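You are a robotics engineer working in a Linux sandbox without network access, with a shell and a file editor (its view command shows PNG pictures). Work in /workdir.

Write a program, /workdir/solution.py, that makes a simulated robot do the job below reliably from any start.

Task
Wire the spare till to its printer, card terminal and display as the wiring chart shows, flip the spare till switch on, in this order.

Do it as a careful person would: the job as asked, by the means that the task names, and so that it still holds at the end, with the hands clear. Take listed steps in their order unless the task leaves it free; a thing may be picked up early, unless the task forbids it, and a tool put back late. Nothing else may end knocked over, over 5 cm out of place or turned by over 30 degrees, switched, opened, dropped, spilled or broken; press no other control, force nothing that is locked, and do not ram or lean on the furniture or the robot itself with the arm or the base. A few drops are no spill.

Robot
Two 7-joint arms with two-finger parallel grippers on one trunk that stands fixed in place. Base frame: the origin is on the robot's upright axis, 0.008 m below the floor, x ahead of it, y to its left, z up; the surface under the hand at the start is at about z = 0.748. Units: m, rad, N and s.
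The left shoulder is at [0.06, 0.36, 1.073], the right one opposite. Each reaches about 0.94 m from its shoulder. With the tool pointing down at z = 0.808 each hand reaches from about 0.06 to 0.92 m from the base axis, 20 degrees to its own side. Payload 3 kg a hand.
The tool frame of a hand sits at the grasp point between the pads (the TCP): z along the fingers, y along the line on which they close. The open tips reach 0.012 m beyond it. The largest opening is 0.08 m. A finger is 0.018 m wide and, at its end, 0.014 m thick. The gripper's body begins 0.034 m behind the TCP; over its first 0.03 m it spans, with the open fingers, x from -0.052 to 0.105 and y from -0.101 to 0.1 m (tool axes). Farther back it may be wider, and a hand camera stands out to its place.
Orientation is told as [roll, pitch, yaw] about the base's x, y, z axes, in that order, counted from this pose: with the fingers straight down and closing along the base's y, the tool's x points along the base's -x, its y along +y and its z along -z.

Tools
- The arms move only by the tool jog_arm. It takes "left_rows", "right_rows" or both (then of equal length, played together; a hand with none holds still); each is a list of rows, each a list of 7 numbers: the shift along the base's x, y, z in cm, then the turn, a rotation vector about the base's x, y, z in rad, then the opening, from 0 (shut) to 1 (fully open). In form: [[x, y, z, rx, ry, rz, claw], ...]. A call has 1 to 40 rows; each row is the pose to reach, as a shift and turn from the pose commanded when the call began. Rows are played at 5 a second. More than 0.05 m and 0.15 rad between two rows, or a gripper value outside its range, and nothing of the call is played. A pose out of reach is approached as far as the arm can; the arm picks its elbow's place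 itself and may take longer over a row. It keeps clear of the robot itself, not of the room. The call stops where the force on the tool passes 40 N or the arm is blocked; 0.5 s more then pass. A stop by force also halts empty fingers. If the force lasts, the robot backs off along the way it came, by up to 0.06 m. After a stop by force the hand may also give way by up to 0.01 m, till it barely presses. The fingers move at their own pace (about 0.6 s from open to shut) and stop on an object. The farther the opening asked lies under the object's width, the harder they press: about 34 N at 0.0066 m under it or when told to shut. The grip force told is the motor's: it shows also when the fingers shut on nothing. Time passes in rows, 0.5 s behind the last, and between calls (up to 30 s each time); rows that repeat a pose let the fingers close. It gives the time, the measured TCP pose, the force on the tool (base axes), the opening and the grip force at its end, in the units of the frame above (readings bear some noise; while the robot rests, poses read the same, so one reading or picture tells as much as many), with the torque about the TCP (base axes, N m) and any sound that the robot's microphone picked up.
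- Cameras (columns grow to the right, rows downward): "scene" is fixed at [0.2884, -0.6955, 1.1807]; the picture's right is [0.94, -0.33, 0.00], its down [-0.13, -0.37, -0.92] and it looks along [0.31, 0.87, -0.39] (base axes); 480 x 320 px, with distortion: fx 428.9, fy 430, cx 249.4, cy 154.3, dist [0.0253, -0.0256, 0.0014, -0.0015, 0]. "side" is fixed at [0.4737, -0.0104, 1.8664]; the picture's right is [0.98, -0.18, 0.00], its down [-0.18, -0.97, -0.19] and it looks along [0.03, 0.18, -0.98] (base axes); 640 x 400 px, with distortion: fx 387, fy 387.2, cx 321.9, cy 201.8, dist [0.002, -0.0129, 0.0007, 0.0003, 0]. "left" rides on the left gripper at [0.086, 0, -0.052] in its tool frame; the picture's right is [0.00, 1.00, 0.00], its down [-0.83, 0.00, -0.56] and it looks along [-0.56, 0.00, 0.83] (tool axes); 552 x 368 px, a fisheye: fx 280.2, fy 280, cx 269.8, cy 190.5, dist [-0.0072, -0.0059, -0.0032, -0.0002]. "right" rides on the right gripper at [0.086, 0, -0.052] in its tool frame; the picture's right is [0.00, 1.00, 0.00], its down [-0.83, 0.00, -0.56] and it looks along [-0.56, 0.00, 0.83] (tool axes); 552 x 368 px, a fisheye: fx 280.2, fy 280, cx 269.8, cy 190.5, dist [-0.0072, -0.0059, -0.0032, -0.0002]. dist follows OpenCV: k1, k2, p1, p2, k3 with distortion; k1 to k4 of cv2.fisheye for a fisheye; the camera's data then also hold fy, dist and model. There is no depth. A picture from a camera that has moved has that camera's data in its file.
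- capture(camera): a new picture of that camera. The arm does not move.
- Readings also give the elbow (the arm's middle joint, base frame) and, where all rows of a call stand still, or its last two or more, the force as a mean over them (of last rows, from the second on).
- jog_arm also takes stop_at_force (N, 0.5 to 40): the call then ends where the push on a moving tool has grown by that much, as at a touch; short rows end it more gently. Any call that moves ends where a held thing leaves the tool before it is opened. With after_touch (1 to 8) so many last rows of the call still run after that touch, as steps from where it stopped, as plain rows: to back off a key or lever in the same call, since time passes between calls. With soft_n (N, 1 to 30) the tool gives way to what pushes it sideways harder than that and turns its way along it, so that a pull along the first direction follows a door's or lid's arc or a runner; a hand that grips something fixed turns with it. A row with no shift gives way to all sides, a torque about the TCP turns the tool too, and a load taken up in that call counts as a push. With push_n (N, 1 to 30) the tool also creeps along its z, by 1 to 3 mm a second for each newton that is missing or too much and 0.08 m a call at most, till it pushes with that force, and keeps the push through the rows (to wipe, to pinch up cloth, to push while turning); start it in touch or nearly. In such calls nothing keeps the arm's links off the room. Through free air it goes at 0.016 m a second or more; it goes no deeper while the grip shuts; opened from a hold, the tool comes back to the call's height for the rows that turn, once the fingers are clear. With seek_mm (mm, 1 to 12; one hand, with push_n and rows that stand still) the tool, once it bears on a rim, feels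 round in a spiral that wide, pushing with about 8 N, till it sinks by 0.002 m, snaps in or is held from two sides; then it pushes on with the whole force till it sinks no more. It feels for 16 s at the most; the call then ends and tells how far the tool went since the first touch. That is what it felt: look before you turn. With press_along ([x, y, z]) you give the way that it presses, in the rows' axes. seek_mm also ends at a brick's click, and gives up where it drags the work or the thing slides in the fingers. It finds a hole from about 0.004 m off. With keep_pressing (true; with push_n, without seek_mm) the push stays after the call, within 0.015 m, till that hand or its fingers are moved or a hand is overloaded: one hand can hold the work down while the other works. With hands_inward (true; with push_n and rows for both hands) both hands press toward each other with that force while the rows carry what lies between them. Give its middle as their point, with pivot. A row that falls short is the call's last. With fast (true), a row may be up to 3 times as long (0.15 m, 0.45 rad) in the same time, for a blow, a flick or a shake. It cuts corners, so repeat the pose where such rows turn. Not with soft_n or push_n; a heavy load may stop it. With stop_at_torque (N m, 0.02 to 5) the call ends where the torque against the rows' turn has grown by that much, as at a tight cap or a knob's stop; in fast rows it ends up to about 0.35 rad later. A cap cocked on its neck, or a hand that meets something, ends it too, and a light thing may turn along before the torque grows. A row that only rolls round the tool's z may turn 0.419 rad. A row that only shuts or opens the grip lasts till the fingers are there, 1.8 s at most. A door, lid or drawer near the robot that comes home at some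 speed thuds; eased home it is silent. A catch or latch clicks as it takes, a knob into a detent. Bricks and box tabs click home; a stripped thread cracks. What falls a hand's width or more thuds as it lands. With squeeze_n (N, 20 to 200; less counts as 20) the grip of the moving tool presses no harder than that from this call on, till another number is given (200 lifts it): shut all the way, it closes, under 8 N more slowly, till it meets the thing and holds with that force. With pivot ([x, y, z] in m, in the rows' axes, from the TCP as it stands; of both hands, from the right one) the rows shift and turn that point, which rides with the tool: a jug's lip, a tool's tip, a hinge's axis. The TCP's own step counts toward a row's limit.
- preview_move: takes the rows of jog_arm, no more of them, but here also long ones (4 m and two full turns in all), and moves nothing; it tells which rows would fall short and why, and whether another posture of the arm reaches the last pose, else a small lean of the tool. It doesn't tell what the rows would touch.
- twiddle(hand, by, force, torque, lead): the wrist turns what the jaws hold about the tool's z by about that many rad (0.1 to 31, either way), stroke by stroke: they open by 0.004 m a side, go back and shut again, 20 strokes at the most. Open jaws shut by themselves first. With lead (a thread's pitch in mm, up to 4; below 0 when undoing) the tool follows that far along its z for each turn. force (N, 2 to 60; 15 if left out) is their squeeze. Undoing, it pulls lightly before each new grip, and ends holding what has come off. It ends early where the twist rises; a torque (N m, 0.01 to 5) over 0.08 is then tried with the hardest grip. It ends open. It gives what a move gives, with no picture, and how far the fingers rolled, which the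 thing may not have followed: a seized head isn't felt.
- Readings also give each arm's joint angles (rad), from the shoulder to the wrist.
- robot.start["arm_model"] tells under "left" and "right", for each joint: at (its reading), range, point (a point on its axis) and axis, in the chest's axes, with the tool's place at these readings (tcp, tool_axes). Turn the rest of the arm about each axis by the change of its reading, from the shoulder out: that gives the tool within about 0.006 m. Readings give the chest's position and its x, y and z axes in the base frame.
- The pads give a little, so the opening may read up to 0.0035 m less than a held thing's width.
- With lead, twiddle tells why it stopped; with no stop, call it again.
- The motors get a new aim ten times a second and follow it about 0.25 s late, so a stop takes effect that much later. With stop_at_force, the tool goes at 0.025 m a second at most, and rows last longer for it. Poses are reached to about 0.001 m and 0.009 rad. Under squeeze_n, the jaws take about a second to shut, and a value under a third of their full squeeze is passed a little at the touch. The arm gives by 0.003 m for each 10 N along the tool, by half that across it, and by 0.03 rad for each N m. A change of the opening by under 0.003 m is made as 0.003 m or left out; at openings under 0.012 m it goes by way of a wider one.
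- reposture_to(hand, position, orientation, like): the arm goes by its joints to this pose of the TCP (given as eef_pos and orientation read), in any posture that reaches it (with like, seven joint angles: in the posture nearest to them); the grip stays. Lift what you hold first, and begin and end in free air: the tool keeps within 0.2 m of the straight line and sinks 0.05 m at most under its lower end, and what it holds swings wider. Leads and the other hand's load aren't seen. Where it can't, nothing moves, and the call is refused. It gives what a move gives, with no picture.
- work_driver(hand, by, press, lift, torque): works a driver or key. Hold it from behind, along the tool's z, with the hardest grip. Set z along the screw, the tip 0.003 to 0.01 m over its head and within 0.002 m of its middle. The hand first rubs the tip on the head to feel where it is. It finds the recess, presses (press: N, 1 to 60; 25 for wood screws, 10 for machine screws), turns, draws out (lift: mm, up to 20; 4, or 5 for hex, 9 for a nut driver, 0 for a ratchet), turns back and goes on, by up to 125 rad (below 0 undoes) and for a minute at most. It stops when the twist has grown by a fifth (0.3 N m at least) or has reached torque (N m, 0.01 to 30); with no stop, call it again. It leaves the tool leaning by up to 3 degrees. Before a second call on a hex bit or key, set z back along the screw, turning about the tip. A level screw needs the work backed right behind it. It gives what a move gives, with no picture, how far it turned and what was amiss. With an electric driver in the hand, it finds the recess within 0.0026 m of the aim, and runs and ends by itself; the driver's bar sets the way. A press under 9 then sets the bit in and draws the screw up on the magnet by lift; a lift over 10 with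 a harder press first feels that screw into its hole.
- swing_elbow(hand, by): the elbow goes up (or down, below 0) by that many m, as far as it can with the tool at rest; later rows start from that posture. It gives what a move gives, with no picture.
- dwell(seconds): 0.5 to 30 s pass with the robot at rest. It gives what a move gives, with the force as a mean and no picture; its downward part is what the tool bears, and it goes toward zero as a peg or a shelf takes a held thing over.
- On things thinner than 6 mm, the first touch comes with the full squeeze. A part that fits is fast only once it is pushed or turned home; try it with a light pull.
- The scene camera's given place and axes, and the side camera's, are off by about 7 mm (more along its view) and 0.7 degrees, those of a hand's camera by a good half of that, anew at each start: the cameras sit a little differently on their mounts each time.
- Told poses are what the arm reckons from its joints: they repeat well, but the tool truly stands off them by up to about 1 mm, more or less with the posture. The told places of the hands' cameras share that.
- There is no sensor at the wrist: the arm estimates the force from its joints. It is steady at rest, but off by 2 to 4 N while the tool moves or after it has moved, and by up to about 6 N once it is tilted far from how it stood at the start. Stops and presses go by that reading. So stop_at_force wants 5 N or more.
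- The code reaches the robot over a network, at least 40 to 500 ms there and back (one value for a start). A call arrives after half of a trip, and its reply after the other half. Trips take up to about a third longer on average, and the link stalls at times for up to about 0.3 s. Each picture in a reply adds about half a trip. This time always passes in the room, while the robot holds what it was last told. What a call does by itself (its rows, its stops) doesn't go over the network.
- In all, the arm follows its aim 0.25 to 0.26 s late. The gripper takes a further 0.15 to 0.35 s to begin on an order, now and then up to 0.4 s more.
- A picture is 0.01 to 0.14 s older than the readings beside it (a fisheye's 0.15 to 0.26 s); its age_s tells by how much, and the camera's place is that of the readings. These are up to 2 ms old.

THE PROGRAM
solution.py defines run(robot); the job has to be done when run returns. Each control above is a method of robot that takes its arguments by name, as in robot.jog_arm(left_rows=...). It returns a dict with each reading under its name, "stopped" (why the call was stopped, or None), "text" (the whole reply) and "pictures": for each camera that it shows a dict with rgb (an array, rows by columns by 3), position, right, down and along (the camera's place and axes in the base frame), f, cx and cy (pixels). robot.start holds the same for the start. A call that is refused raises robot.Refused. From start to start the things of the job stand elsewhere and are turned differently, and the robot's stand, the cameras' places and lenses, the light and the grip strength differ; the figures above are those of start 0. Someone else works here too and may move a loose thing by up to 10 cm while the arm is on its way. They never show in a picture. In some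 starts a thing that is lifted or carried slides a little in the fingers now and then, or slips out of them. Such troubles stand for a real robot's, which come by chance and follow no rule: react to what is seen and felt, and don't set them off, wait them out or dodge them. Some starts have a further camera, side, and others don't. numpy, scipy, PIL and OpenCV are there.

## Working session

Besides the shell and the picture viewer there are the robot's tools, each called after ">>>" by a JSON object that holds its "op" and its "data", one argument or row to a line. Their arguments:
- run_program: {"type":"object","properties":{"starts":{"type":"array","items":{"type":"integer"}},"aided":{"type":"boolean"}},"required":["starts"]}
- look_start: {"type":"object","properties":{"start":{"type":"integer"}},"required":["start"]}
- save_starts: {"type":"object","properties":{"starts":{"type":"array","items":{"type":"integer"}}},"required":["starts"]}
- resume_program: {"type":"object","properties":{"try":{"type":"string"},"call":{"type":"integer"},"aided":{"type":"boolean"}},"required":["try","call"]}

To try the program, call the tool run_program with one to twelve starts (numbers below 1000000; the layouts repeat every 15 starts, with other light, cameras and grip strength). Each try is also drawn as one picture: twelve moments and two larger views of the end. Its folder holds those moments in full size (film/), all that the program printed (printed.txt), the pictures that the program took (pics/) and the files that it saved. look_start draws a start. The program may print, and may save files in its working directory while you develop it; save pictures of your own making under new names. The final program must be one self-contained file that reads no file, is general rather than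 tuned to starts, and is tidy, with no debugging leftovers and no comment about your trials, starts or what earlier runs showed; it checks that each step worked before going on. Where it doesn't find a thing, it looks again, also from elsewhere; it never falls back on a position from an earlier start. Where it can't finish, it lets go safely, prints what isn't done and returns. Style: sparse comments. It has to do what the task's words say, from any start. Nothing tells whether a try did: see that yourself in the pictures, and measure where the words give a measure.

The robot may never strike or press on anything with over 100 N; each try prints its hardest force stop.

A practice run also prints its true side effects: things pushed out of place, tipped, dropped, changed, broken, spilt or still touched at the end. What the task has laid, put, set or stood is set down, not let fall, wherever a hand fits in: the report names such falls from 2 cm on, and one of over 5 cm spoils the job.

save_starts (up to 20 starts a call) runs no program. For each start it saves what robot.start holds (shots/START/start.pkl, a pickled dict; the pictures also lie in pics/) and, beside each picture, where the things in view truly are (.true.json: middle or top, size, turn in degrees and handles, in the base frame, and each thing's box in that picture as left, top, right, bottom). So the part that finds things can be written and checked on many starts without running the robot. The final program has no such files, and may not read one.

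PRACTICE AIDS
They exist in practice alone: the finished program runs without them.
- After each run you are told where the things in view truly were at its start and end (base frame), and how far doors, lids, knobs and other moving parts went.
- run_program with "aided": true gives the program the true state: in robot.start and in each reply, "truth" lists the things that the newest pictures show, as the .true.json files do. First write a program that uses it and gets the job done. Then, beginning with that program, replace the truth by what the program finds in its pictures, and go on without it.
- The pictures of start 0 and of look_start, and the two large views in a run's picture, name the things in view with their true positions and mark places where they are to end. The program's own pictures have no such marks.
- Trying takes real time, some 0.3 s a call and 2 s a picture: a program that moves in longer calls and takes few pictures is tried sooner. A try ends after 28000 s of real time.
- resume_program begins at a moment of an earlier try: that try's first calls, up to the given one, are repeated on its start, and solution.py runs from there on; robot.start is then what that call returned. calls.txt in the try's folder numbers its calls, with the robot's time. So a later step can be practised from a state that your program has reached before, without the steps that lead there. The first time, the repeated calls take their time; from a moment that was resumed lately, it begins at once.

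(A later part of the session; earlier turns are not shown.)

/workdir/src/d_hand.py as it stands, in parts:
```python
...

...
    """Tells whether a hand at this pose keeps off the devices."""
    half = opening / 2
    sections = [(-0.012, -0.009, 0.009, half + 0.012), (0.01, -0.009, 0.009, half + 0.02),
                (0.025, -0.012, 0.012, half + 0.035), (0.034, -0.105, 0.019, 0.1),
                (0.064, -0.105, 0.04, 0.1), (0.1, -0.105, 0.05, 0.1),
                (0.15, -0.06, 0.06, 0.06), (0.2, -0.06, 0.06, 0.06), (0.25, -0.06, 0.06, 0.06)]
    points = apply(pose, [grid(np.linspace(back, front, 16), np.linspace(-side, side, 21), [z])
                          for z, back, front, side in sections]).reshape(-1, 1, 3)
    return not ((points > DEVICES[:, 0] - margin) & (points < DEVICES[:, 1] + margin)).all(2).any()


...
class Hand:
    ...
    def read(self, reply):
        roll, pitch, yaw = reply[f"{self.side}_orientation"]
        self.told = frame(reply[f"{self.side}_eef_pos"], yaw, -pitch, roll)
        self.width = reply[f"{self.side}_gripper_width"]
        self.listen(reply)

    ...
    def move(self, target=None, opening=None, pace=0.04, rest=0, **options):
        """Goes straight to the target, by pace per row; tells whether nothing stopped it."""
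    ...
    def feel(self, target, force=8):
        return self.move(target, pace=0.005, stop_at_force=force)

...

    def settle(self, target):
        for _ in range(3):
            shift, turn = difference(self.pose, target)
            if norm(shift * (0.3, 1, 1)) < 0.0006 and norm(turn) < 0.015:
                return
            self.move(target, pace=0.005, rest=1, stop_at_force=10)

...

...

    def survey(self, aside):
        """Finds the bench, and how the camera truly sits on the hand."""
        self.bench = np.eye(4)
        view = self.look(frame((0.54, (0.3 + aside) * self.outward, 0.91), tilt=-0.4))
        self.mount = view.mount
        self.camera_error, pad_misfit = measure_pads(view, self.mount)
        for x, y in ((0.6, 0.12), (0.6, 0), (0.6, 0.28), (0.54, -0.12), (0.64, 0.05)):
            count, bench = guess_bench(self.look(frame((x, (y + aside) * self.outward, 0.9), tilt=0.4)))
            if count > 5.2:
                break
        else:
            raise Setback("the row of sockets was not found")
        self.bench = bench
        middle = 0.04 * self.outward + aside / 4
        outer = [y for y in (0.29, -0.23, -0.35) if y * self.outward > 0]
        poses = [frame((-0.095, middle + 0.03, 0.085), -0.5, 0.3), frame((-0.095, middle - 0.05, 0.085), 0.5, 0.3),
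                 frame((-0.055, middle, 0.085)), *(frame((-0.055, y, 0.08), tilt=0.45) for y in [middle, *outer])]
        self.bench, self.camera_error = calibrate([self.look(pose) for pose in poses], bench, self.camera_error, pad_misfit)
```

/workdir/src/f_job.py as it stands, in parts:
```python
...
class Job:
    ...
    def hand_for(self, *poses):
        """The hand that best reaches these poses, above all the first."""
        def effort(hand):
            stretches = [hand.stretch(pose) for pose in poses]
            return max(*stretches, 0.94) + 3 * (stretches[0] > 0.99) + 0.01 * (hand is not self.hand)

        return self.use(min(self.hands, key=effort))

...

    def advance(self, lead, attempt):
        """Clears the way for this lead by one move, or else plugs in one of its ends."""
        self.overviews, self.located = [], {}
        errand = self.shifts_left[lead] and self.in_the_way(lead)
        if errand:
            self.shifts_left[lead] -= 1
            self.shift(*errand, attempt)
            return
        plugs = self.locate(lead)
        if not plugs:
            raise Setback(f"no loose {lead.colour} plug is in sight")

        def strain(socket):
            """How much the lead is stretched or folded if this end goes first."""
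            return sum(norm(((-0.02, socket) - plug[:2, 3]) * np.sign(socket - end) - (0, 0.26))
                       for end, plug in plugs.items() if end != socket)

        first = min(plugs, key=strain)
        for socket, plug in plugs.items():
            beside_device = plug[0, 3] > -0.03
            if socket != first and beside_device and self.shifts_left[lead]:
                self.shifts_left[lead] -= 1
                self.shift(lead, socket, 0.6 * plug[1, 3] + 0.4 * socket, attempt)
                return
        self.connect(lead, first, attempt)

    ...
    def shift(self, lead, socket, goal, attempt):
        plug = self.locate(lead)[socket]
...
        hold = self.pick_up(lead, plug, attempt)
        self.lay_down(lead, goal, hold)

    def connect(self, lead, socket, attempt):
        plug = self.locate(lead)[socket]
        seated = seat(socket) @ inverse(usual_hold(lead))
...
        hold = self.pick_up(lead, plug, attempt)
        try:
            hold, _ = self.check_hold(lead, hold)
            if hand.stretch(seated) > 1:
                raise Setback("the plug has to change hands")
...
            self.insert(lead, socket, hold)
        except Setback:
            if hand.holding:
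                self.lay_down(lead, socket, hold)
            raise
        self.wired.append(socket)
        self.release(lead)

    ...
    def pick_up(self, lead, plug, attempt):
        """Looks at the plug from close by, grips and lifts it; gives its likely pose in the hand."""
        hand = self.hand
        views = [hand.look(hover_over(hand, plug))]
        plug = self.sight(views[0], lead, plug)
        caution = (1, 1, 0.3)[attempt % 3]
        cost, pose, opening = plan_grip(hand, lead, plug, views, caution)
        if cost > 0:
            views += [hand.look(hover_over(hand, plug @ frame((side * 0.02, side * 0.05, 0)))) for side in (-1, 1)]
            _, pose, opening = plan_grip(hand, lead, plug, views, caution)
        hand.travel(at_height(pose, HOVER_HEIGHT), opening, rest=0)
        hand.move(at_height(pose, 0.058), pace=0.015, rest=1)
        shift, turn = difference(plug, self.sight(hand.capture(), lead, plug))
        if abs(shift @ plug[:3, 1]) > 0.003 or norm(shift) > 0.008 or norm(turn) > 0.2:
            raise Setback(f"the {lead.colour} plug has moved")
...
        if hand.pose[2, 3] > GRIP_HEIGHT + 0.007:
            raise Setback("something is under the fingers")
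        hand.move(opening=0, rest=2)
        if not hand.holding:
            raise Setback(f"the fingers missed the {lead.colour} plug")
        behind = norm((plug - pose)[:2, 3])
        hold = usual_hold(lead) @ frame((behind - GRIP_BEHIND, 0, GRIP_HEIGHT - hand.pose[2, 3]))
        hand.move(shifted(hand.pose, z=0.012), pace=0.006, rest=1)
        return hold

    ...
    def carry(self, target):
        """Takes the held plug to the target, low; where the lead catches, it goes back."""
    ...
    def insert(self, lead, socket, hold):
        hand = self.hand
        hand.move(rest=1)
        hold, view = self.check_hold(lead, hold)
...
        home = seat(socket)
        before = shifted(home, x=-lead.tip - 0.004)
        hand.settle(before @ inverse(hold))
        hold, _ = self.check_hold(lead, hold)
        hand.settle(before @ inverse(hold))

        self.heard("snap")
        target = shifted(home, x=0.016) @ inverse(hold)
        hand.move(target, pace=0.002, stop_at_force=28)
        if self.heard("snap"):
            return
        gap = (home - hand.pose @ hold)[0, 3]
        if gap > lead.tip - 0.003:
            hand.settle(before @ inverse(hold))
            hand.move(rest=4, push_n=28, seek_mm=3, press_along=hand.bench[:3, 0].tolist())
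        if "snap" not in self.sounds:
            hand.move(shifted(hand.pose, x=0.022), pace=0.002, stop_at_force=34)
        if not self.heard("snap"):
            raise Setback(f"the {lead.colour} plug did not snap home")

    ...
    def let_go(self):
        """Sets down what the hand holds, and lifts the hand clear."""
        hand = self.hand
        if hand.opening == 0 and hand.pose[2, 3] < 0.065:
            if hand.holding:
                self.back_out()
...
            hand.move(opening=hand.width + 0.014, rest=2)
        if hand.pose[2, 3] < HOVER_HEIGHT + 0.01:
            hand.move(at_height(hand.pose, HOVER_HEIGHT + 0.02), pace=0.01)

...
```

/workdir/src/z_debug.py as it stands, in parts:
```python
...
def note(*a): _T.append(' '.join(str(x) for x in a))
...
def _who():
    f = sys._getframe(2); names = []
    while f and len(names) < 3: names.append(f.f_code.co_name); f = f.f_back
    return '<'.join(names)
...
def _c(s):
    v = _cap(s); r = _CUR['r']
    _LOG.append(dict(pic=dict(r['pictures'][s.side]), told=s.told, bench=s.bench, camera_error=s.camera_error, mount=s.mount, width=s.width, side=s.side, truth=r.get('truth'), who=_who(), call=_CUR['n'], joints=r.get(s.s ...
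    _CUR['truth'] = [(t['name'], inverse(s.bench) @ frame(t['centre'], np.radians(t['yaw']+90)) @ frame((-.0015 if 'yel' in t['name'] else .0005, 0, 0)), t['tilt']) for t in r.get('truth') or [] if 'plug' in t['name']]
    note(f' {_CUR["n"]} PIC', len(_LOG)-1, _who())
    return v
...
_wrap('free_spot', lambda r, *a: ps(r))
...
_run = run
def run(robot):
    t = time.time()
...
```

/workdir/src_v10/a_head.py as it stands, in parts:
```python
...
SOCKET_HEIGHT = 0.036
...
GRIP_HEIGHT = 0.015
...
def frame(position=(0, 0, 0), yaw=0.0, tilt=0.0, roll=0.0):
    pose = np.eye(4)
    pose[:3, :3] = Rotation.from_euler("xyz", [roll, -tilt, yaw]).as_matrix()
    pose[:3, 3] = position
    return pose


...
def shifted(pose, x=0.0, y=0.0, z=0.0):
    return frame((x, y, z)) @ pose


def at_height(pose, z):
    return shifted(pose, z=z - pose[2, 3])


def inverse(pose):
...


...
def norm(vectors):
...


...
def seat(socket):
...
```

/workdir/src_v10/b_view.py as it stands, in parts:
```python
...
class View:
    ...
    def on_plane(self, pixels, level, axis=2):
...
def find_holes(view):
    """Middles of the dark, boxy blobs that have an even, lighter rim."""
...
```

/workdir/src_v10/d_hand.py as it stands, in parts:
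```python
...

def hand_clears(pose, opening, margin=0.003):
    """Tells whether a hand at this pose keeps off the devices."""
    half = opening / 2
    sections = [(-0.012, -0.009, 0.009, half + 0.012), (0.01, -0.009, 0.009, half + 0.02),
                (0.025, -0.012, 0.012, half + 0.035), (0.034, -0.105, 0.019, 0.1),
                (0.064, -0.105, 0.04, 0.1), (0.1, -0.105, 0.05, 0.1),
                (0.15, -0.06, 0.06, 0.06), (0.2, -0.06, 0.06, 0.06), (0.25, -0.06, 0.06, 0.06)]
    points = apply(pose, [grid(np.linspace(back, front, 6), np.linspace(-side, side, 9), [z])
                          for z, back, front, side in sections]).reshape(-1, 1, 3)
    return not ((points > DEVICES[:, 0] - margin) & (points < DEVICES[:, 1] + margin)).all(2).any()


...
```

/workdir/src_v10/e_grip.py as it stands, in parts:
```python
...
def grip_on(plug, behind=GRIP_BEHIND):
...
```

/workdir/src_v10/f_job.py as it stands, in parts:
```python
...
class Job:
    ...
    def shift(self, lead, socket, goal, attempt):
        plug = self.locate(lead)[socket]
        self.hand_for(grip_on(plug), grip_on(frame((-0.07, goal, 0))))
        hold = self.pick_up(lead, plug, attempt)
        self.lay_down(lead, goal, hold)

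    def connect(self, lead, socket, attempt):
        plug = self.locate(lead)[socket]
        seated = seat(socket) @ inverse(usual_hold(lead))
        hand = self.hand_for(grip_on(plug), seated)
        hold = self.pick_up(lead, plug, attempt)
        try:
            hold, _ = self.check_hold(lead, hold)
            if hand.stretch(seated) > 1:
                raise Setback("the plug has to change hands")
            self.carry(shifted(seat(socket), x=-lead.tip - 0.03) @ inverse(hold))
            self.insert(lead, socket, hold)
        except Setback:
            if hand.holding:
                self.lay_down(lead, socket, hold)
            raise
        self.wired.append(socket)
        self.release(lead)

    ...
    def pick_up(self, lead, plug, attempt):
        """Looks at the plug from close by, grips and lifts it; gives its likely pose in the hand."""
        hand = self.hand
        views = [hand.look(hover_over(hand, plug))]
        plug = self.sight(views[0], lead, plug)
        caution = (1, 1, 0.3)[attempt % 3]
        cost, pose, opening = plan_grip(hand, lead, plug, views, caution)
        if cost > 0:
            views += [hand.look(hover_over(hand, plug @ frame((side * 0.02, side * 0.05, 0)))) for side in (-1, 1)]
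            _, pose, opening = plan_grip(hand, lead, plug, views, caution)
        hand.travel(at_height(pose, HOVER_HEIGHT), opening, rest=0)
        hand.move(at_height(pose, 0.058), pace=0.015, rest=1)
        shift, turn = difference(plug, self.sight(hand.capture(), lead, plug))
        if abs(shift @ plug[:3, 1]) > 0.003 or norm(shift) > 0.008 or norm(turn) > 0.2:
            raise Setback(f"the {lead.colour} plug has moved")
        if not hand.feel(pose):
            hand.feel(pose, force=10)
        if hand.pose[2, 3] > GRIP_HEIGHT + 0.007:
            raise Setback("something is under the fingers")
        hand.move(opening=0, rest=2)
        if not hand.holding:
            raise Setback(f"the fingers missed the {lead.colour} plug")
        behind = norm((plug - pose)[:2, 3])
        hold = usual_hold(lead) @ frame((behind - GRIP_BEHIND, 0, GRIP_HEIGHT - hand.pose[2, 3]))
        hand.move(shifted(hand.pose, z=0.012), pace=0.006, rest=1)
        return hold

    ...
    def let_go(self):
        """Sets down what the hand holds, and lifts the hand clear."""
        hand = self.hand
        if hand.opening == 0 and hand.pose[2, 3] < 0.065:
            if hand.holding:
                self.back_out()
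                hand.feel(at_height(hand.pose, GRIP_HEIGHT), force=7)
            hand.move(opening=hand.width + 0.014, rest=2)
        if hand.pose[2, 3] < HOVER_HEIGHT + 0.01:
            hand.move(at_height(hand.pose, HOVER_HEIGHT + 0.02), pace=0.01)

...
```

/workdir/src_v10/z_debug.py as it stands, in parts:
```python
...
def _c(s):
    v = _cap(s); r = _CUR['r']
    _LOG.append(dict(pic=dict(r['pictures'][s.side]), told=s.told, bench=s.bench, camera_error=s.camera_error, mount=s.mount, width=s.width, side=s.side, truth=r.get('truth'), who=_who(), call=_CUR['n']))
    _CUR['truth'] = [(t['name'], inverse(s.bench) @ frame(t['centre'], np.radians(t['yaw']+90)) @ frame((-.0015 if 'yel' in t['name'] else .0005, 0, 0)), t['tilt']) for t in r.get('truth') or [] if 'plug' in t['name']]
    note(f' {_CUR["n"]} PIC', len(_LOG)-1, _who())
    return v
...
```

```bash
cd /workdir; cp -r src src_v10; cat > ed.py <<'E'
def sub(path, a, b):
    s=open(path).read(); assert s.count(a)==1,(path,a,s.count(a)); open(path,'w').write(s.replace(a,b))
a_='src/a_head.py'; v='src/b_view.py'; p='src/c_plug.py'; h='src/d_hand.py'; g='src/e_grip.py'; j='src/f_job.py'; z='src/z_debug.py'
E
python3 - <<'E'
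from ed import *
sub(h,"def hand_clears(pose, opening, margin=0.003):","def hand_clears(pose, opening, margin=0.004):")
sub(h,"np.linspace(back, front, 6), np.linspace(-side, side, 9)","np.linspace(back, front, 16), np.linspace(-side, side, 21)")
sub(h,'''    def settle(self, target):''','''    def lower(self, target):
        """Goes down to a target near the table, the last bit slowly."""
        return self.feel(shifted(target, z=0.005)) and self.move(target, pace=0.001, stop_at_force=7)

    def settle(self, target):''')
sub(h,'''    def survey(self, aside):''','''    def realign(self, view, socket):
        """Shifts the bench to where this view shows the socket's hole."""
        offsets = view.on_plane(find_holes(view), 0, axis=0) - (0, socket, SOCKET_HEIGHT)
        for offset in offsets[norm(offsets) < 0.006][:1]:
            self.bench = self.bench @ frame(offset)

    def survey(self, aside):''')
sub(j,'''        home = seat(socket)
        for hole in view.on_plane(find_holes(view), 0, axis=0):
            if norm(hole - (0, socket, SOCKET_HEIGHT)) < 0.002:
                home[1:3, 3] = hole[1:]
''','''        hand.realign(view, socket)
        home = seat(socket)
''')
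sub(j,"self.carry(shifted(seat(socket), x=-lead.tip - 0.03) @ inverse(hold))","self.carry(shifted(seat(socket), x=-lead.tip - 0.03, z=-0.007) @ inverse(hold))")
sub(j,'''        if not hand.feel(pose):
            hand.feel(pose, force=10)
''','''        if not hand.lower(pose):
            hand.move(pose, pace=0.002, stop_at_force=10)
''')
sub(j,"hand.feel(at_height(hand.pose, GRIP_HEIGHT), force=7)","hand.lower(at_height(hand.pose, GRIP_HEIGHT))")
sub(j,"self.hand_for(grip_on(plug), grip_on(frame((-0.07, goal, 0))))","self.hand_to_carry(plug, grip_on(frame((-0.07, goal, 0))))")
sub(j,"hand = self.hand_for(grip_on(plug), seated)","hand = self.hand_to_carry(plug, seated)")
sub(j,'''    def advance(self, lead, attempt):''','''    def hand_to_carry(self, plug, target):
        return self.hand_for(grip_on(frame(plug[:3, 3])), grip_on(plug), target)

    def advance(self, lead, attempt):''')
sub(z,"_run = run\n",'''_realign = Hand.realign
def _re(s, view, socket):
    b = s.bench; _realign(s, view, socket); note('    realign', socket, 'NONE' if b is s.bench else (inverse(b) @ s.bench)[:3, 3] * 1e3)
Hand.realign = _re
_run = run
''')
sub(z,"who=_who(), call=_CUR['n']))","who=_who(), call=_CUR['n'], joints=r.get(s.side+'_joint angles')))")
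E
./mk.sh; time python3 t8.py
```

```text
1072 solution.py
009_start3 19 yellow 0.0 [-4.   0.   8.5] [ -0.   -14.32   0.  ]
009_start3 22 yellow 0.26 [-11.    0.    8.5] [ -0.   -14.32  -0.  ]
009_start3 28 blue 0.0 [-4.   0.   9.5] [ -0.   -14.32   0.  ]
009_start3 46 blue 1.15 [-54.56  -0.69   9.5 ] [  0.   -14.32 -37.24]
009_start7 18 yellow 0.0 [-4.   0.   8.5] [ -0.   -14.32   0.  ]
009_start7 21 yellow 0.96 [-54.77   0.69   8.5 ] [ -0.   -14.32 -22.92]
009_start7 26 blue 0.0 [-4.  -0.   9.5] [ -0.   -14.32   0.  ]
009_start7 32 blue 0.0 [-4.  -0.   9.5] [  0.   -14.32  -0.  ]
009_start7 38 yellow 0.0 [-4.   0.   8.5] [  0.   -14.32  -0.  ]
009_start7 44 yellow 0.0 [-4.   0.   8.5] [ -0.   -14.32   0.  ]
009_start7 50 red 0.0 [-4.  0.  9.] [ -0.   -14.32   0.  ]
009_start7 56 red 0.0 [-4.  0.  9.] [ -0.   -14.32   0.  ]
009_start7 61 red 0.0 [-4.  0.  9.] [  0.   -14.32   0.  ]
009_start12 17 blue 0.0 [-4.   0.   9.5] [  0.   -14.32   0.  ]
009_start12 21 blue 0.0 [-4.   0.   9.5] [  0.   -14.32  -0.  ]
009_start12 25 yellow 0.89 [-40.72   2.78   8.5 ] [  0.   -14.32 -11.46]
009_start12 30 yellow 0.0 [-4.  -0.   8.5] [ -0.   -14.32  -0.  ]
009_start12 33 blue 0.0 [-4.   0.   9.5] [ -0.   -14.32   0.  ]
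009_start12 39 blue 0.06 [-4.   0.   9.5] [ -0.   -14.32 -14.32]
009_start12 47 yellow 0.0 [-4.   0.   8.5] [  0.   -14.32  -0.  ]
009_start12 53 yellow 0.0 [-4.   0.   8.5] [ -0.   -14.32   0.  ]
009_start12 59 red 0.0 [-4.  0.  9.] [ -0.   -14.32   0.  ]
009_start12 65 red 0.0 [-4.  0.  9.] [ -0.   -14.32   0.  ]
real	0m16.360s
user	0m15.957s
sys	0m0.235s
```

>>> {"op": "run_program", "data": {
  "starts": [101,102,103,104,105,106,107,108,109,110,111,112]
}}

```text
start 101: the program ran to its end; ended at 435 s after 275 calls; force stops 0; side effects: none; picture: runs/011_start101/film.png
truly, at the start (base frame, m): blue lead middle [0.456, 0.268, 0.731]; blue plug middle [0.578, 0.383, 0.738], turned -90.0 degrees; blue plug middle [0.573, 0.151, 0.739], turned -92.0 degrees; yellow lead middle [0.551, 0.073, 0.735]; yellow plug middle [0.684, 0.176, 0.739], turned -96.0 degrees; yellow plug middle [0.661, -0.053, 0.739], turned -96.0 degrees; red lead middle [0.574, -0.254, 0.735]; red plug middle [0.715, -0.166, 0.738], turned -102.0 degrees; red plug middle [0.668, -0.391, 0.738], turned -102.0 degrees; spare till switch middle [0.829, -0.029, 0.795], turned to -12.0 degrees (shut -12.0, open 12.0)
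truly, at the end (base frame, m): blue lead middle [0.639, 0.23, 0.747]; blue plug middle [0.76, 0.342, 0.768], turned -91.0 degrees; blue plug middle [0.758, 0.122, 0.768], turned -90.0 degrees; yellow lead middle [0.634, -0.062, 0.746]; yellow plug middle [0.759, 0.022, 0.768], turned -91.0 degrees; yellow plug middle [0.757, -0.158, 0.768], turned -91.0 degrees; red lead middle [0.641, -0.163, 0.749]; red plug middle [0.757, -0.028, 0.769], turned -91.0 degrees; red plug middle [0.754, -0.298, 0.768], turned -91.0 degrees; spare till switch middle [0.83, -0.029, 0.795], turned to 12.0 degrees (shut -12.0, open 12.0)
truly, parts that move: spare till switch turns from -12 (shut) to 12 (open) degrees: -12 at the start, -12 to 12 on the way, 12 at the end
The till is wired and switched on. [call 275 pic 75]
s:B2>184 s:Y2>-230 s:Y1>-50 c:B2 c:B1 s:R1>-100 c:Y2 c:Y1 c:R2 c:R1 calls 275 pics 75 real 659

start 102: the program ran to its end; ended at 556 s after 281 calls; force stops 0; side effects: none; picture: runs/011_start102/film.png
truly, at the start (base frame, m): blue lead middle [0.433, 0.223, 0.745]; blue plug middle [0.557, 0.332, 0.754], turned -92.0 degrees; blue plug middle [0.55, 0.103, 0.755], turned -95.0 degrees; yellow lead middle [0.538, 0.125, 0.751]; yellow plug middle [0.691, 0.194, 0.755], turned -109.0 degrees; yellow plug middle [0.616, -0.023, 0.755], turned -109.0 degrees; red lead middle [0.503, -0.138, 0.751]; red plug middle [0.658, -0.076, 0.755], turned -112.0 degrees; red plug middle [0.572, -0.29, 0.755], turned -112.0 degrees; spare till switch middle [0.804, -0.065, 0.811], turned to -12.0 degrees (shut -12.0, open 12.0)
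truly, at the end (base frame, m): blue lead middle [0.624, 0.201, 0.764]; blue plug middle [0.748, 0.308, 0.785], turned -93.0 degrees; blue plug middle [0.739, 0.088, 0.785], turned -93.0 degrees; yellow lead middle [0.608, -0.097, 0.763]; yellow plug middle [0.736, -0.011, 0.785], turned -93.0 degrees; yellow plug middle [0.728, -0.191, 0.785], turned -92.0 degrees; red lead middle [0.613, -0.192, 0.763]; red plug middle [0.732, -0.061, 0.785], turned -93.0 degrees; red plug middle [0.72, -0.331, 0.785], turned -93.0 degrees; spare till switch middle [0.805, -0.065, 0.811], turned to 12.0 degrees (shut -12.0, open 12.0)
truly, parts that move: spare till switch turns from -12 (shut) to 12 (open) degrees: -12 at the start, -12 to 12 on the way, 12 at the end
The till is wired and switched on. [call 281 pic 78]
s:B1>415 s:B2>234 s:Y2>-216 s:Y1>-50 c:B2 c:B1 c:Y2 c:Y1 c:R2 c:R1 calls 281 pics 78 real 753

start 103: the program ran to its end; ended at 430 s after 261 calls; force stops 0; side effects: none; picture: runs/011_start103/film.png
truly, at the start (base frame, m): blue lead middle [0.512, 0.337, 0.736]; blue plug middle [0.625, 0.459, 0.739], turned -87.0 degrees; blue plug middle [0.639, 0.229, 0.739], turned -87.0 degrees; yellow lead middle [0.47, 0.063, 0.736]; yellow plug middle [0.595, 0.174, 0.74], turned -92.0 degrees; yellow plug middle [0.589, -0.056, 0.74], turned -92.0 degrees; red lead middle [0.476, -0.165, 0.735]; red plug middle [0.632, -0.106, 0.739], turned -113.0 degrees; red plug middle [0.542, -0.318, 0.739], turned -113.0 degrees; spare till switch middle [0.804, -0.013, 0.796], turned to -12.0 degrees (shut -12.0, open 12.0)
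truly, at the end (base frame, m): blue lead middle [0.582, 0.22, 0.748]; blue plug middle [0.688, 0.345, 0.769], turned -83.0 degrees; blue plug middle [0.714, 0.127, 0.769], turned -83.0 degrees; yellow lead middle [0.616, -0.077, 0.748]; yellow plug middle [0.728, 0.028, 0.769], turned -83.0 degrees; yellow plug middle [0.75, -0.151, 0.769], turned -83.0 degrees; red lead middle [0.637, -0.17, 0.748]; red plug middle [0.733, -0.022, 0.769], turned -83.0 degrees; red plug middle [0.765, -0.29, 0.769], turned -83.0 degrees; spare till switch middle [0.805, -0.013, 0.796], turned to 12.0 degrees (shut -12.0, open 12.0)
truly, parts that move: spare till switch turns from -12 (shut) to 12 (open) degrees: -12 at the start, -12 to 12 on the way, 12 at the end
The till is wired and switched on. [call 261 pic 75]
s:Y2>-230 s:Y1>-50 c:B2 c:B1 s:R1>-100 c:Y2 c:Y1 c:R2 c:R1 calls 261 pics 75 real 634

start 104: the program ran to its end; ended at 340 s after 200 calls; force stops 0; side effects: none; picture: runs/011_start104/film.png
truly, at the start (base frame, m): blue lead middle [0.534, 0.273, 0.747]; blue plug middle [0.612, 0.419, 0.751], turned -72.0 degrees; blue plug middle [0.684, 0.201, 0.751], turned -72.0 degrees; yellow lead middle [0.566, -0.11, 0.747]; yellow plug middle [0.674, 0.018, 0.752], turned -83.0 degrees; yellow plug middle [0.701, -0.21, 0.752], turned -83.0 degrees; red lead middle [0.532, -0.194, 0.748]; red plug middle [0.664, -0.091, 0.751], turned -94.0 degrees; red plug middle [0.641, -0.32, 0.751], turned -96.0 degrees; spare till switch middle [0.812, -0.094, 0.808], turned to -12.0 degrees (shut -12.0, open 12.0)
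truly, at the end (base frame, m): blue lead middle [0.63, 0.171, 0.76]; blue plug middle [0.754, 0.279, 0.781], turned -92.0 degrees; blue plug middle [0.746, 0.059, 0.781], turned -92.0 degrees; yellow lead middle [0.616, -0.127, 0.759]; yellow plug middle [0.744, -0.041, 0.781], turned -92.0 degrees; yellow plug middle [0.738, -0.221, 0.781], turned -92.0 degrees; red lead middle [0.622, -0.223, 0.761]; red plug middle [0.74, -0.091, 0.781], turned -92.0 degrees; red plug middle [0.731, -0.361, 0.781], turned -92.0 degrees; spare till switch middle [0.813, -0.094, 0.808], turned to 12.0 degrees (shut -12.0, open 12.0)
truly, parts that move: spare till switch turns from -12 (shut) to 12 (open) degrees: -12 at the start, -12 to 12 on the way, 12 at the end
The till is wired and switched on. [call 200 pic 59]
c:B2 c:B1 c:Y2 c:Y1 c:R2 c:R1 calls 200 pics 59 real 464

start 105: the program ran to its end; ended at 446 s after 252 calls; force stops 0; side effects: none; picture: runs/011_start105/film.png
truly, at the start (base frame, m): blue lead middle [0.406, 0.452, 0.742]; blue plug middle [0.533, 0.559, 0.746], turned -94.0 degrees; blue plug middle [0.518, 0.33, 0.746], turned -94.0 degrees; yellow lead middle [0.51, 0.141, 0.743]; yellow plug middle [0.595, 0.286, 0.747], turned -74.0 degrees; yellow plug middle [0.66, 0.065, 0.747], turned -74.0 degrees; red lead middle [0.542, -0.153, 0.743]; red plug middle [0.663, -0.039, 0.747], turned -90.0 degrees; red plug middle [0.661, -0.269, 0.747], turned -90.0 degrees; spare till switch middle [0.806, 0.092, 0.803], turned to -12.0 degrees (shut -12.0, open 12.0)
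truly, at the end (base frame, m): blue lead middle [0.588, 0.328, 0.756]; blue plug middle [0.695, 0.453, 0.777], turned -84.0 degrees; blue plug middle [0.718, 0.234, 0.776], turned -84.0 degrees; yellow lead middle [0.616, 0.036, 0.755]; yellow plug middle [0.731, 0.135, 0.776], turned -84.0 degrees; yellow plug middle [0.75, -0.044, 0.776], turned -84.0 degrees; red lead middle [0.636, -0.063, 0.755]; red plug middle [0.734, 0.085, 0.777], turned -84.0 degrees; red plug middle [0.763, -0.183, 0.777], turned -84.0 degrees; spare till switch middle [0.807, 0.093, 0.803], turned to 12.0 degrees (shut -12.0, open 12.0)
truly, parts that move: spare till switch turns from -12 (shut) to 12 (open) degrees: -12 at the start, -12 to 12 on the way, 12 at the end
The till is wired and switched on. [call 252 pic 71]
s:Y2>-230 s:Y1>-50 c:B2 c:B1 s:R1>-100 c:Y1 c:Y2 c:R2 c:R1 calls 252 pics 71 real 653

start 106: the program ran to its end; ended at 508 s after 266 calls; force stops 0; side effects: none; picture: runs/011_start106/film.png
truly, at the start (base frame, m): blue lead middle [0.519, 0.317, 0.737]; blue plug middle [0.618, 0.449, 0.74], turned -80.0 degrees; blue plug middle [0.66, 0.224, 0.74], turned -83.0 degrees; yellow lead middle [0.561, 0.252, 0.738]; yellow plug middle [0.679, 0.366, 0.741], turned -87.0 degrees; yellow plug middle [0.691, 0.137, 0.741], turned -92.0 degrees; red lead middle [0.595, -0.219, 0.737]; red plug middle [0.7, -0.09, 0.741], turned -83.0 degrees; red plug middle [0.729, -0.319, 0.741], turned -83.0 degrees; spare till switch middle [0.808, 0.056, 0.797], turned to -12.0 degrees (shut -12.0, open 12.0)
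truly, at the end (base frame, m): blue lead middle [0.599, 0.3, 0.749]; blue plug middle [0.711, 0.42, 0.771], turned -86.0 degrees; blue plug middle [0.726, 0.201, 0.771], turned -86.0 degrees; yellow lead middle [0.616, 0.009, 0.749]; yellow plug middle [0.735, 0.101, 0.771], turned -86.0 degrees; yellow plug middle [0.747, -0.078, 0.771], turned -87.0 degrees; red lead middle [0.632, -0.092, 0.751]; red plug middle [0.736, 0.051, 0.771], turned -86.0 degrees; red plug middle [0.754, -0.218, 0.771], turned -86.0 degrees; spare till switch middle [0.809, 0.056, 0.797], turned to 12.0 degrees (shut -12.0, open 12.0)
truly, parts that move: spare till switch turns from -12 (shut) to 12 (open) degrees: -12 at the start, -12 to 12 on the way, 12 at the end
The till is wired and switched on. [call 266 pic 78]
s:Y2>-150 s:Y1>-41 c:B2 c:B1 s:R1>-100 c:Y2 c:Y1 c:R2 c:R1 calls 266 pics 78 real 711

start 107: the program ran to its end; ended at 413 s after 244 calls; force stops 0; side effects: none; picture: runs/011_start107/film.png
truly, at the start (base frame, m): blue lead middle [0.59, 0.382, 0.744]; blue plug middle [0.706, 0.501, 0.747], turned -88.0 degrees; blue plug middle [0.715, 0.271, 0.747], turned -88.0 degrees; yellow lead middle [0.532, 0.143, 0.744]; yellow plug middle [0.681, 0.221, 0.748], turned -105.0 degrees; yellow plug middle [0.619, 0.0, 0.748], turned -105.0 degrees; red lead middle [0.575, -0.212, 0.744]; red plug middle [0.681, -0.084, 0.747], turned -83.0 degrees; red plug middle [0.708, -0.312, 0.747], turned -83.0 degrees; spare till switch middle [0.824, -0.03, 0.804], turned to -12.0 degrees (shut -12.0, open 12.0)
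truly, at the end (base frame, m): blue lead middle [0.629, 0.226, 0.756]; blue plug middle [0.747, 0.339, 0.777], turned -89.0 degrees; blue plug middle [0.75, 0.119, 0.777], turned -89.0 degrees; yellow lead middle [0.63, -0.068, 0.756]; yellow plug middle [0.753, 0.02, 0.777], turned -89.0 degrees; yellow plug middle [0.756, -0.16, 0.777], turned -89.0 degrees; red lead middle [0.64, -0.165, 0.756]; red plug middle [0.752, -0.03, 0.778], turned -89.0 degrees; red plug middle [0.755, -0.3, 0.778], turned -89.0 degrees; spare till switch middle [0.825, -0.03, 0.804], turned to 12.0 degrees (shut -12.0, open 12.0)
truly, parts that move: spare till switch turns from -12 (shut) to 12 (open) degrees: -12 at the start, -12 to 12 on the way, 12 at the end
The till is wired and switched on. [call 244 pic 71]
s:Y2>-216 s:Y1>-50 c:B2 c:B1 c:Y2 c:Y1 c:R1 c:R2 calls 244 pics 71 real 603

start 108: the program ran to its end; ended at 471 s after 286 calls; force stops 0; side effects: none; picture: runs/011_start108/film.png
truly, at the start (base frame, m): blue lead middle [0.62, 0.372, 0.746]; blue plug middle [0.767, 0.451, 0.749], turned -105.0 degrees; blue plug middle [0.706, 0.229, 0.749], turned -105.0 degrees; yellow lead middle [0.566, 0.027, 0.746]; yellow plug middle [0.68, 0.15, 0.75], turned -86.0 degrees; yellow plug middle [0.695, -0.079, 0.75], turned -86.0 degrees; red lead middle [0.437, -0.165, 0.741]; red plug middle [0.592, -0.107, 0.75], turned -113.0 degrees; red plug middle [0.502, -0.318, 0.75], turned -113.0 degrees; spare till switch middle [0.817, -0.126, 0.806], turned to -12.0 degrees (shut -12.0, open 12.0)
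truly, at the end (base frame, m): blue lead middle [0.621, 0.129, 0.759]; blue plug middle [0.74, 0.243, 0.78], turned -89.0 degrees; blue plug middle [0.743, 0.023, 0.779], turned -89.0 degrees; yellow lead middle [0.623, -0.17, 0.758]; yellow plug middle [0.746, -0.077, 0.779], turned -89.0 degrees; yellow plug middle [0.748, -0.257, 0.779], turned -89.0 degrees; red lead middle [0.633, -0.265, 0.758]; red plug middle [0.745, -0.127, 0.78], turned -89.0 degrees; red plug middle [0.748, -0.397, 0.779], turned -89.0 degrees; spare till switch middle [0.818, -0.126, 0.806], turned to 12.0 degrees (shut -12.0, open 12.0)
truly, parts that move: spare till switch turns from -12 (shut) to 12 (open) degrees: -12 at the start, -12 to 12 on the way, 12 at the end
The till is wired and switched on. [call 286 pic 79]
s:Y2>-190 s:Y1>-50 s:B1>395 c:B2 c:B1 s:R1>-100 c:Y2 c:Y1 c:R2 c:R1 calls 286 pics 79 real 729

start 109: the program ran to its end; ended at 427 s after 224 calls; force stops 0; side effects: none; picture: runs/011_start109/film.png
truly, at the start (base frame, m): blue lead middle [0.567, 0.443, 0.733]; blue plug middle [0.72, 0.509, 0.736], turned -111.0 degrees; blue plug middle [0.64, 0.293, 0.736], turned -110.0 degrees; yellow lead middle [0.518, -0.019, 0.733]; yellow plug middle [0.632, 0.063, 0.737], turned -91.0 degrees; yellow plug middle [0.629, -0.167, 0.737], turned -91.0 degrees; red lead middle [0.415, -0.211, 0.73]; red plug middle [0.466, -0.053, 0.737], turned -61.0 degrees; red plug middle [0.576, -0.255, 0.737], turned -61.0 degrees; spare till switch middle [0.797, -0.042, 0.793], turned to -12.0 degrees (shut -12.0, open 12.0)
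truly, at the end (base frame, m): blue lead middle [0.623, 0.229, 0.746]; blue plug middle [0.751, 0.332, 0.767], turned -94.0 degrees; blue plug middle [0.735, 0.113, 0.767], turned -94.0 degrees; yellow lead middle [0.61, -0.038, 0.745]; yellow plug middle [0.731, 0.013, 0.767], turned -94.0 degrees; yellow plug middle [0.718, -0.167, 0.767], turned -94.0 degrees; red lead middle [0.603, -0.165, 0.746]; red plug middle [0.725, -0.037, 0.767], turned -94.0 degrees; red plug middle [0.706, -0.306, 0.767], turned -94.0 degrees; spare till switch middle [0.798, -0.042, 0.793], turned to 12.0 degrees (shut -12.0, open 12.0)
truly, parts that move: spare till switch turns from -12 (shut) to 12 (open) degrees: -12 at the start, -12 to 12 on the way, 12 at the end
The till is wired and switched on. [call 224 pic 67]
c:B2 c:B1 s:R1>-100 c:Y2 c:Y1 c:R2 c:R1 calls 224 pics 67 real 587

start 110: the program ran to its end; ended at 610 s after 296 calls; force stops 0; side effects: none; picture: runs/011_start110/film.png
truly, at the start (base frame, m): blue lead middle [0.452, 0.2, 0.742]; blue plug middle [0.598, 0.266, 0.744], turned -111.0 degrees; blue plug middle [0.532, 0.047, 0.744], turned -112.0 degrees; yellow lead middle [0.499, 0.046, 0.741]; yellow plug middle [0.639, 0.139, 0.745], turned -100.0 degrees; yellow plug middle [0.6, -0.087, 0.745], turned -100.0 degrees; red lead middle [0.515, -0.373, 0.741]; red plug middle [0.55, -0.21, 0.744], turned -56.0 degrees; red plug middle [0.679, -0.4, 0.744], turned -56.0 degrees; spare till switch middle [0.791, -0.089, 0.801], turned to -12.0 degrees (shut -12.0, open 12.0)
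truly, at the end (base frame, m): blue lead middle [0.591, 0.162, 0.753]; blue plug middle [0.707, 0.278, 0.774], turned -88.0 degrees; blue plug middle [0.714, 0.058, 0.774], turned -88.0 degrees; yellow lead middle [0.598, -0.13, 0.752]; yellow plug middle [0.719, -0.041, 0.774], turned -88.0 degrees; yellow plug middle [0.725, -0.221, 0.774], turned -88.0 degrees; red lead middle [0.61, -0.231, 0.754]; red plug middle [0.719, -0.091, 0.774], turned -88.0 degrees; red plug middle [0.727, -0.361, 0.774], turned -88.0 degrees; spare till switch middle [0.792, -0.089, 0.801], turned to 12.0 degrees (shut -12.0, open 12.0)
truly, parts that move: spare till switch turns from -12 (shut) to 12 (open) degrees: -12 at the start, -12 to 12 on the way, 12 at the end
The till is wired and switched on. [call 296 pic 79]
s:B1>395 s:B2>215 s:Y2>-230 s:Y1>-50 c:B2 c:B1 s:R1>-100 c:Y2 c:Y1 c:R2 c:R1 calls 296 pics 79 real 792

start 111: the program ran to its end; ended at 412 s after 254 calls; force stops 0; side effects: none; picture: runs/011_start111/film.png
truly, at the start (base frame, m): blue lead middle [0.502, 0.299, 0.743]; blue plug middle [0.619, 0.417, 0.747], turned -88.0 degrees; blue plug middle [0.626, 0.188, 0.747], turned -88.0 degrees; yellow lead middle [0.5, 0.096, 0.744]; yellow plug middle [0.598, 0.232, 0.748], turned -79.0 degrees; yellow plug middle [0.642, 0.006, 0.748], turned -79.0 degrees; red lead middle [0.536, -0.203, 0.743]; red plug middle [0.605, -0.052, 0.747], turned -68.0 degrees; red plug middle [0.69, -0.265, 0.747], turned -68.0 degrees; spare till switch middle [0.818, 0.006, 0.804], turned to -12.0 degrees (shut -12.0, open 12.0)
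truly, at the end (base frame, m): blue lead middle [0.634, 0.27, 0.756]; blue plug middle [0.757, 0.378, 0.777], turned -92.0 degrees; blue plug middle [0.751, 0.158, 0.777], turned -92.0 degrees; yellow lead middle [0.623, -0.026, 0.756]; yellow plug middle [0.75, 0.058, 0.777], turned -92.0 degrees; yellow plug middle [0.744, -0.122, 0.777], turned -91.0 degrees; red lead middle [0.629, -0.122, 0.756]; red plug middle [0.746, 0.008, 0.777], turned -91.0 degrees; red plug middle [0.738, -0.262, 0.777], turned -92.0 degrees; spare till switch middle [0.819, 0.006, 0.804], turned to 12.0 degrees (shut -12.0, open 12.0)
truly, parts that move: spare till switch turns from -12 (shut) to 12 (open) degrees: -12 at the start, -12 to 12 on the way, 12 at the end
The till is wired and switched on. [call 254 pic 71]
s:Y2>-230 s:Y1>-50 c:B2 c:B1 s:R1>-100 c:Y2 c:Y1 c:R1 c:R2 calls 254 pics 71 real 615

start 112: the program ran to its end; ended at 395 s after 238 calls; force stops 0; side effects: none; picture: runs/011_start112/film.png
truly, at the start (base frame, m): blue lead middle [0.467, 0.331, 0.748]; blue plug middle [0.624, 0.385, 0.751], turned -115.0 degrees; blue plug middle [0.528, 0.176, 0.751], turned -115.0 degrees; yellow lead middle [0.611, 0.111, 0.748]; yellow plug middle [0.743, 0.214, 0.752], turned -95.0 degrees; yellow plug middle [0.721, -0.015, 0.752], turned -95.0 degrees; red lead middle [0.595, -0.254, 0.748]; red plug middle [0.728, -0.154, 0.751], turned -97.0 degrees; red plug middle [0.701, -0.382, 0.751], turned -97.0 degrees; spare till switch middle [0.836, -0.08, 0.808], turned to -12.0 degrees (shut -12.0, open 12.0)
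truly, at the end (base frame, m): blue lead middle [0.621, 0.159, 0.76]; blue plug middle [0.73, 0.282, 0.781], turned -85.0 degrees; blue plug middle [0.751, 0.063, 0.781], turned -85.0 degrees; yellow lead middle [0.646, -0.136, 0.76]; yellow plug middle [0.762, -0.037, 0.781], turned -85.0 degrees; yellow plug middle [0.779, -0.216, 0.781], turned -85.0 degrees; red lead middle [0.664, -0.233, 0.76]; red plug middle [0.765, -0.086, 0.781], turned -85.0 degrees; red plug middle [0.79, -0.356, 0.781], turned -85.0 degrees; spare till switch middle [0.837, -0.08, 0.808], turned to 12.0 degrees (shut -12.0, open 12.0)
truly, parts that move: spare till switch turns from -12 (shut) to 12 (open) degrees: -12 at the start, -12 to 12 on the way, 12 at the end
The till is wired and switched on. [call 238 pic 69]
s:Y2>-168 s:Y1>-50 c:B2 c:B1 c:Y2 c:Y1 c:R2 c:R1 calls 238 pics 69 real 583
```

```bash
cd /workdir; grep -h "realign" runs/011_start*/trace.txt | awk '{$1="";printf "%s |",$0} END{print ""}'; grep -c "first touch" runs/011*/trace.txt | tr '\n' ' '; echo; grep -h "stopped" runs/011*/trace.txt | grep -v "snap\|click" | cut -c1-220; echo; grep -h -A1 "PIC.*wiring_holds" runs/011*/trace.txt | grep fit_plug | awk '{print $2,$3,$4,$5}' | sort | awk '{printf "%s | ",$0} END{print ""}'; grep -h -A1 "PIC.*check_hold" runs/01[01]*/trace.txt | grep fit_plug | awk '{print $3}' | sort -n | head -5 | tr '\n' ' '; grep -h -A1 "PIC.*pick_up" runs/01[01]*/trace.txt | grep match_plug | awk '{print $3}' | sort -n | head -8 | tr '\n' ' '; grep -h guess_bench runs/01[01]*/trace.txt | awk '{print $2}' | sort -n | tr '\n' ' '
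```

```text
 0.05 [0. 0.4 0.2] | 0.27 [ 0. -0. -0.1] | -0.23 NONE | -0.05 NONE | -0.37 [ 0. -0.5 -0.4] | -0.1 [0. 0.2 0.2] | 0.05 [ 0. -0.1 0.1] | 0.27 [ 0. -0. -0.1] | -0.23 [-0. -0. 0.2] | -0.05 [ 0. -0.3 -0.4] | -0.37 [0. 0. 0.4] | -0.1 [ 0. 0.2 -0.3] | 0.05 [ 0. -0.2 0.3] | 0.27 [-0. -0. 0.] | -0.23 [0. 0.1 0.3] | -0.05 [ 0. -0.2 -0.2] | -0.37 [ 0. 0. -0.1] | -0.1 [-0. 0.3 0.1] | 0.05 [0. 0. 0.] | 0.27 [ 0. -0.1 0.2] | -0.23 [0. 0. 0.4] | -0.05 [ 0. -0.2 -0.2] | -0.37 [-0. 0.2 0.1] | -0.1 [ 0. 0. -0.1] | 0.05 [0. 0.1 0. ] | 0.27 [ 0. -0.2 0.1] | -0.05 [0. 0.2 0.2] | -0.23 [0. 0.1 0.3] | -0.37 [ 0. -0. -0.3] | -0.1 [-0. -0. -0.1] | 0.05 [ 0. -0.1 -0. ] | 0.27 [0. 0.2 0.3] | -0.23 [0. 0.2 0.2] | -0.05 [ 0. 0.2 -0.1] | -0.37 [ 0. 0.1 -0.1] | -0.1 [ 0. -0.4 0.3] | 0.05 [0. 0.1 0.5] | 0.27 [ 0. 0.2 -0.1] | -0.23 [ 0. 0.2 -0.3] | -0.05 [ 0. -0.1 0.2] | -0.1 [ 0. 0.2 -0.2] | -0.37 [-0. -0.4 -0.1] | 0.05 [0. 0.1 0. ] | 0.27 [ 0. -0.3 0.1] | -0.23 [ 0. 0. -0.3] | -0.05 [ 0. -0. 0.3] | -0.37 NONE | -0.1 [ 0. -0.3 -0.8] | 0.05 [ 0. -0.1 0.3] | 0.27 [ 0. -0.2 -0.2] | -0.23 [0. 0.4 0.2] | -0.05 [-0. -0.5 -0.3] | -0.37 [0. 0.2 0.3] | -0.1 [ 0. -0.2 -0.3] | 0.05 [ 0. -0.2 0.2] | 0.27 [ 0. -0.3 -0.2] | -0.23 [ 0. -0.1 0. ] | -0.05 [0. 0.2 0.2] | -0.37 [ 0. 0. -0.3] | -0.1 [ 0. -0. 0.2] | 0.05 [-0. 0.2 -0.1] | 0.27 [ 0. -0.2 0.3] | -0.23 NONE | -0.05 [ 0. -0.2 -0.3] | -0.1 [0. 0.2 0.2] | -0.37 [0. 0.2 0.2] | 0.05 [ 0. -0. 0.1] | 0.27 [ 0. -0.4 0.2] | -0.23 [ 0. 0. -0.] | -0.05 [-0. -0.3 0.2] | -0.37 [0. 0.3 0.1] | -0.1 [ 0. 0. -0.3] |
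runs/011_start101/trace.txt:0 runs/011_start102/trace.txt:0 runs/011_start103/trace.txt:0 runs/011_start104/trace.txt:0 runs/011_start105/trace.txt:0 runs/011_start106/trace.txt:0 runs/011_start107/trace.txt:0 runs/011_start108/trace.txt:0 runs/011_start109/trace.txt:0 runs/011_start110/trace.txt:0 runs/011_start111/trace.txt:0 runs/011_start112/trace.txt:0 

blue 1.00 [ 0.1 | blue 1.00 [ 0.2 | blue 1.00 [ 0.2 | blue 1.00 [ 0.3 | blue 1.00 [ 0.3 | blue 1.00 [ 0.3 | blue 1.00 [ 0.3 | blue 1.00 [ 0.3 | blue 1.00 [ 0.4 | blue 1.00 [ 0.4 | blue 1.00 [ 0.5 | blue 1.00 [ 0.5 | blue 1.00 [ 0.6 | blue 1.00 [ 0.7 | blue 1.00 [ 0.8 | blue 1.00 [ 0.9 | blue 1.00 [ 0.9 | blue 1.00 [ 0.9 | blue 1.00 [ 0.9 | blue 1.00 [ 1. | blue 1.00 [-0. -0.1 | blue 1.00 [-0. -0.3 | blue 1.00 [-0.1 -0.2 | blue 1.00 [-0.1 0.1 | red 1.00 [ 0.1 | red 1.00 [ 0.1 | red 1.00 [ 0.1 | red 1.00 [ 0.1 | red 1.00 [ 0.2 | red 1.00 [ 0.2 | red 1.00 [ 0.3 | red 1.00 [ 0.3 | red 1.00 [ 0.3 | red 1.00 [ 0.4 | red 1.00 [ 0.4 | red 1.00 [ 0.4 | red 1.00 [ 0.5 | red 1.00 [ 0.5 | red 1.00 [ 0.5 | red 1.00 [ 0.6 | red 1.00 [ 0.7 | red 1.00 [ 0.7 | red 1.00 [ 0.9 | red 1.00 [-0.2 0.1 | red 1.00 [0.4 0.5 | red 1.00 [0.7 0.2 | red 1.00 [0.7 0.3 | red 1.00 [1. 0.1 | yellow 1.00 [ 0. | yellow 1.00 [ 0. | yellow 1.00 [ 0.2 | yellow 1.00 [ 0.2 | yellow 1.00 [ 0.2 | yellow 1.00 [ 0.2 | yellow 1.00 [ 0.3 | yellow 1.00 [ 0.3 | yellow 1.00 [ 0.4 | yellow 1.00 [ 0.4 | yellow 1.00 [ 0.5 | yellow 1.00 [ 0.6 | yellow 1.00 [ 0.6 | yellow 1.00 [ 0.6 | yellow 1.00 [ 0.6 | yellow 1.00 [ 0.7 | yellow 1.00 [ 0.7 | yellow 1.00 [ 0.7 | yellow 1.00 [ 0.8 | yellow 1.00 [ 0.9 | yellow 1.00 [-0.1 0.2 | yellow 1.00 [-0.2 -0.2 | yellow 1.00 [-0.3 0.3 | yellow 1.00 [-0.5 -0.2 | 
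0.97 0.98 0.98 0.98 1.00 0.76 0.82 0.82 0.83 0.83 0.84 0.84 0.84 5.0 6.0 6.0 6.0 6.9 7.0 7.0 7.0 7.0 7.0 7.0 7.0 7.0 7.0 7.0 7.0 7.0 7.0 7.0 7.0 7.0 7.0 7.8 7.9 8.0 8.0 8.0 8.0 8.0 8.0 8.0 8.0 8.0 8.0 8.0 8.0 8.0 8.0 8.0 8.0 8.0 8.0 8.0 8.0 8.0 8.0 8.9 9.0 9.0 
```

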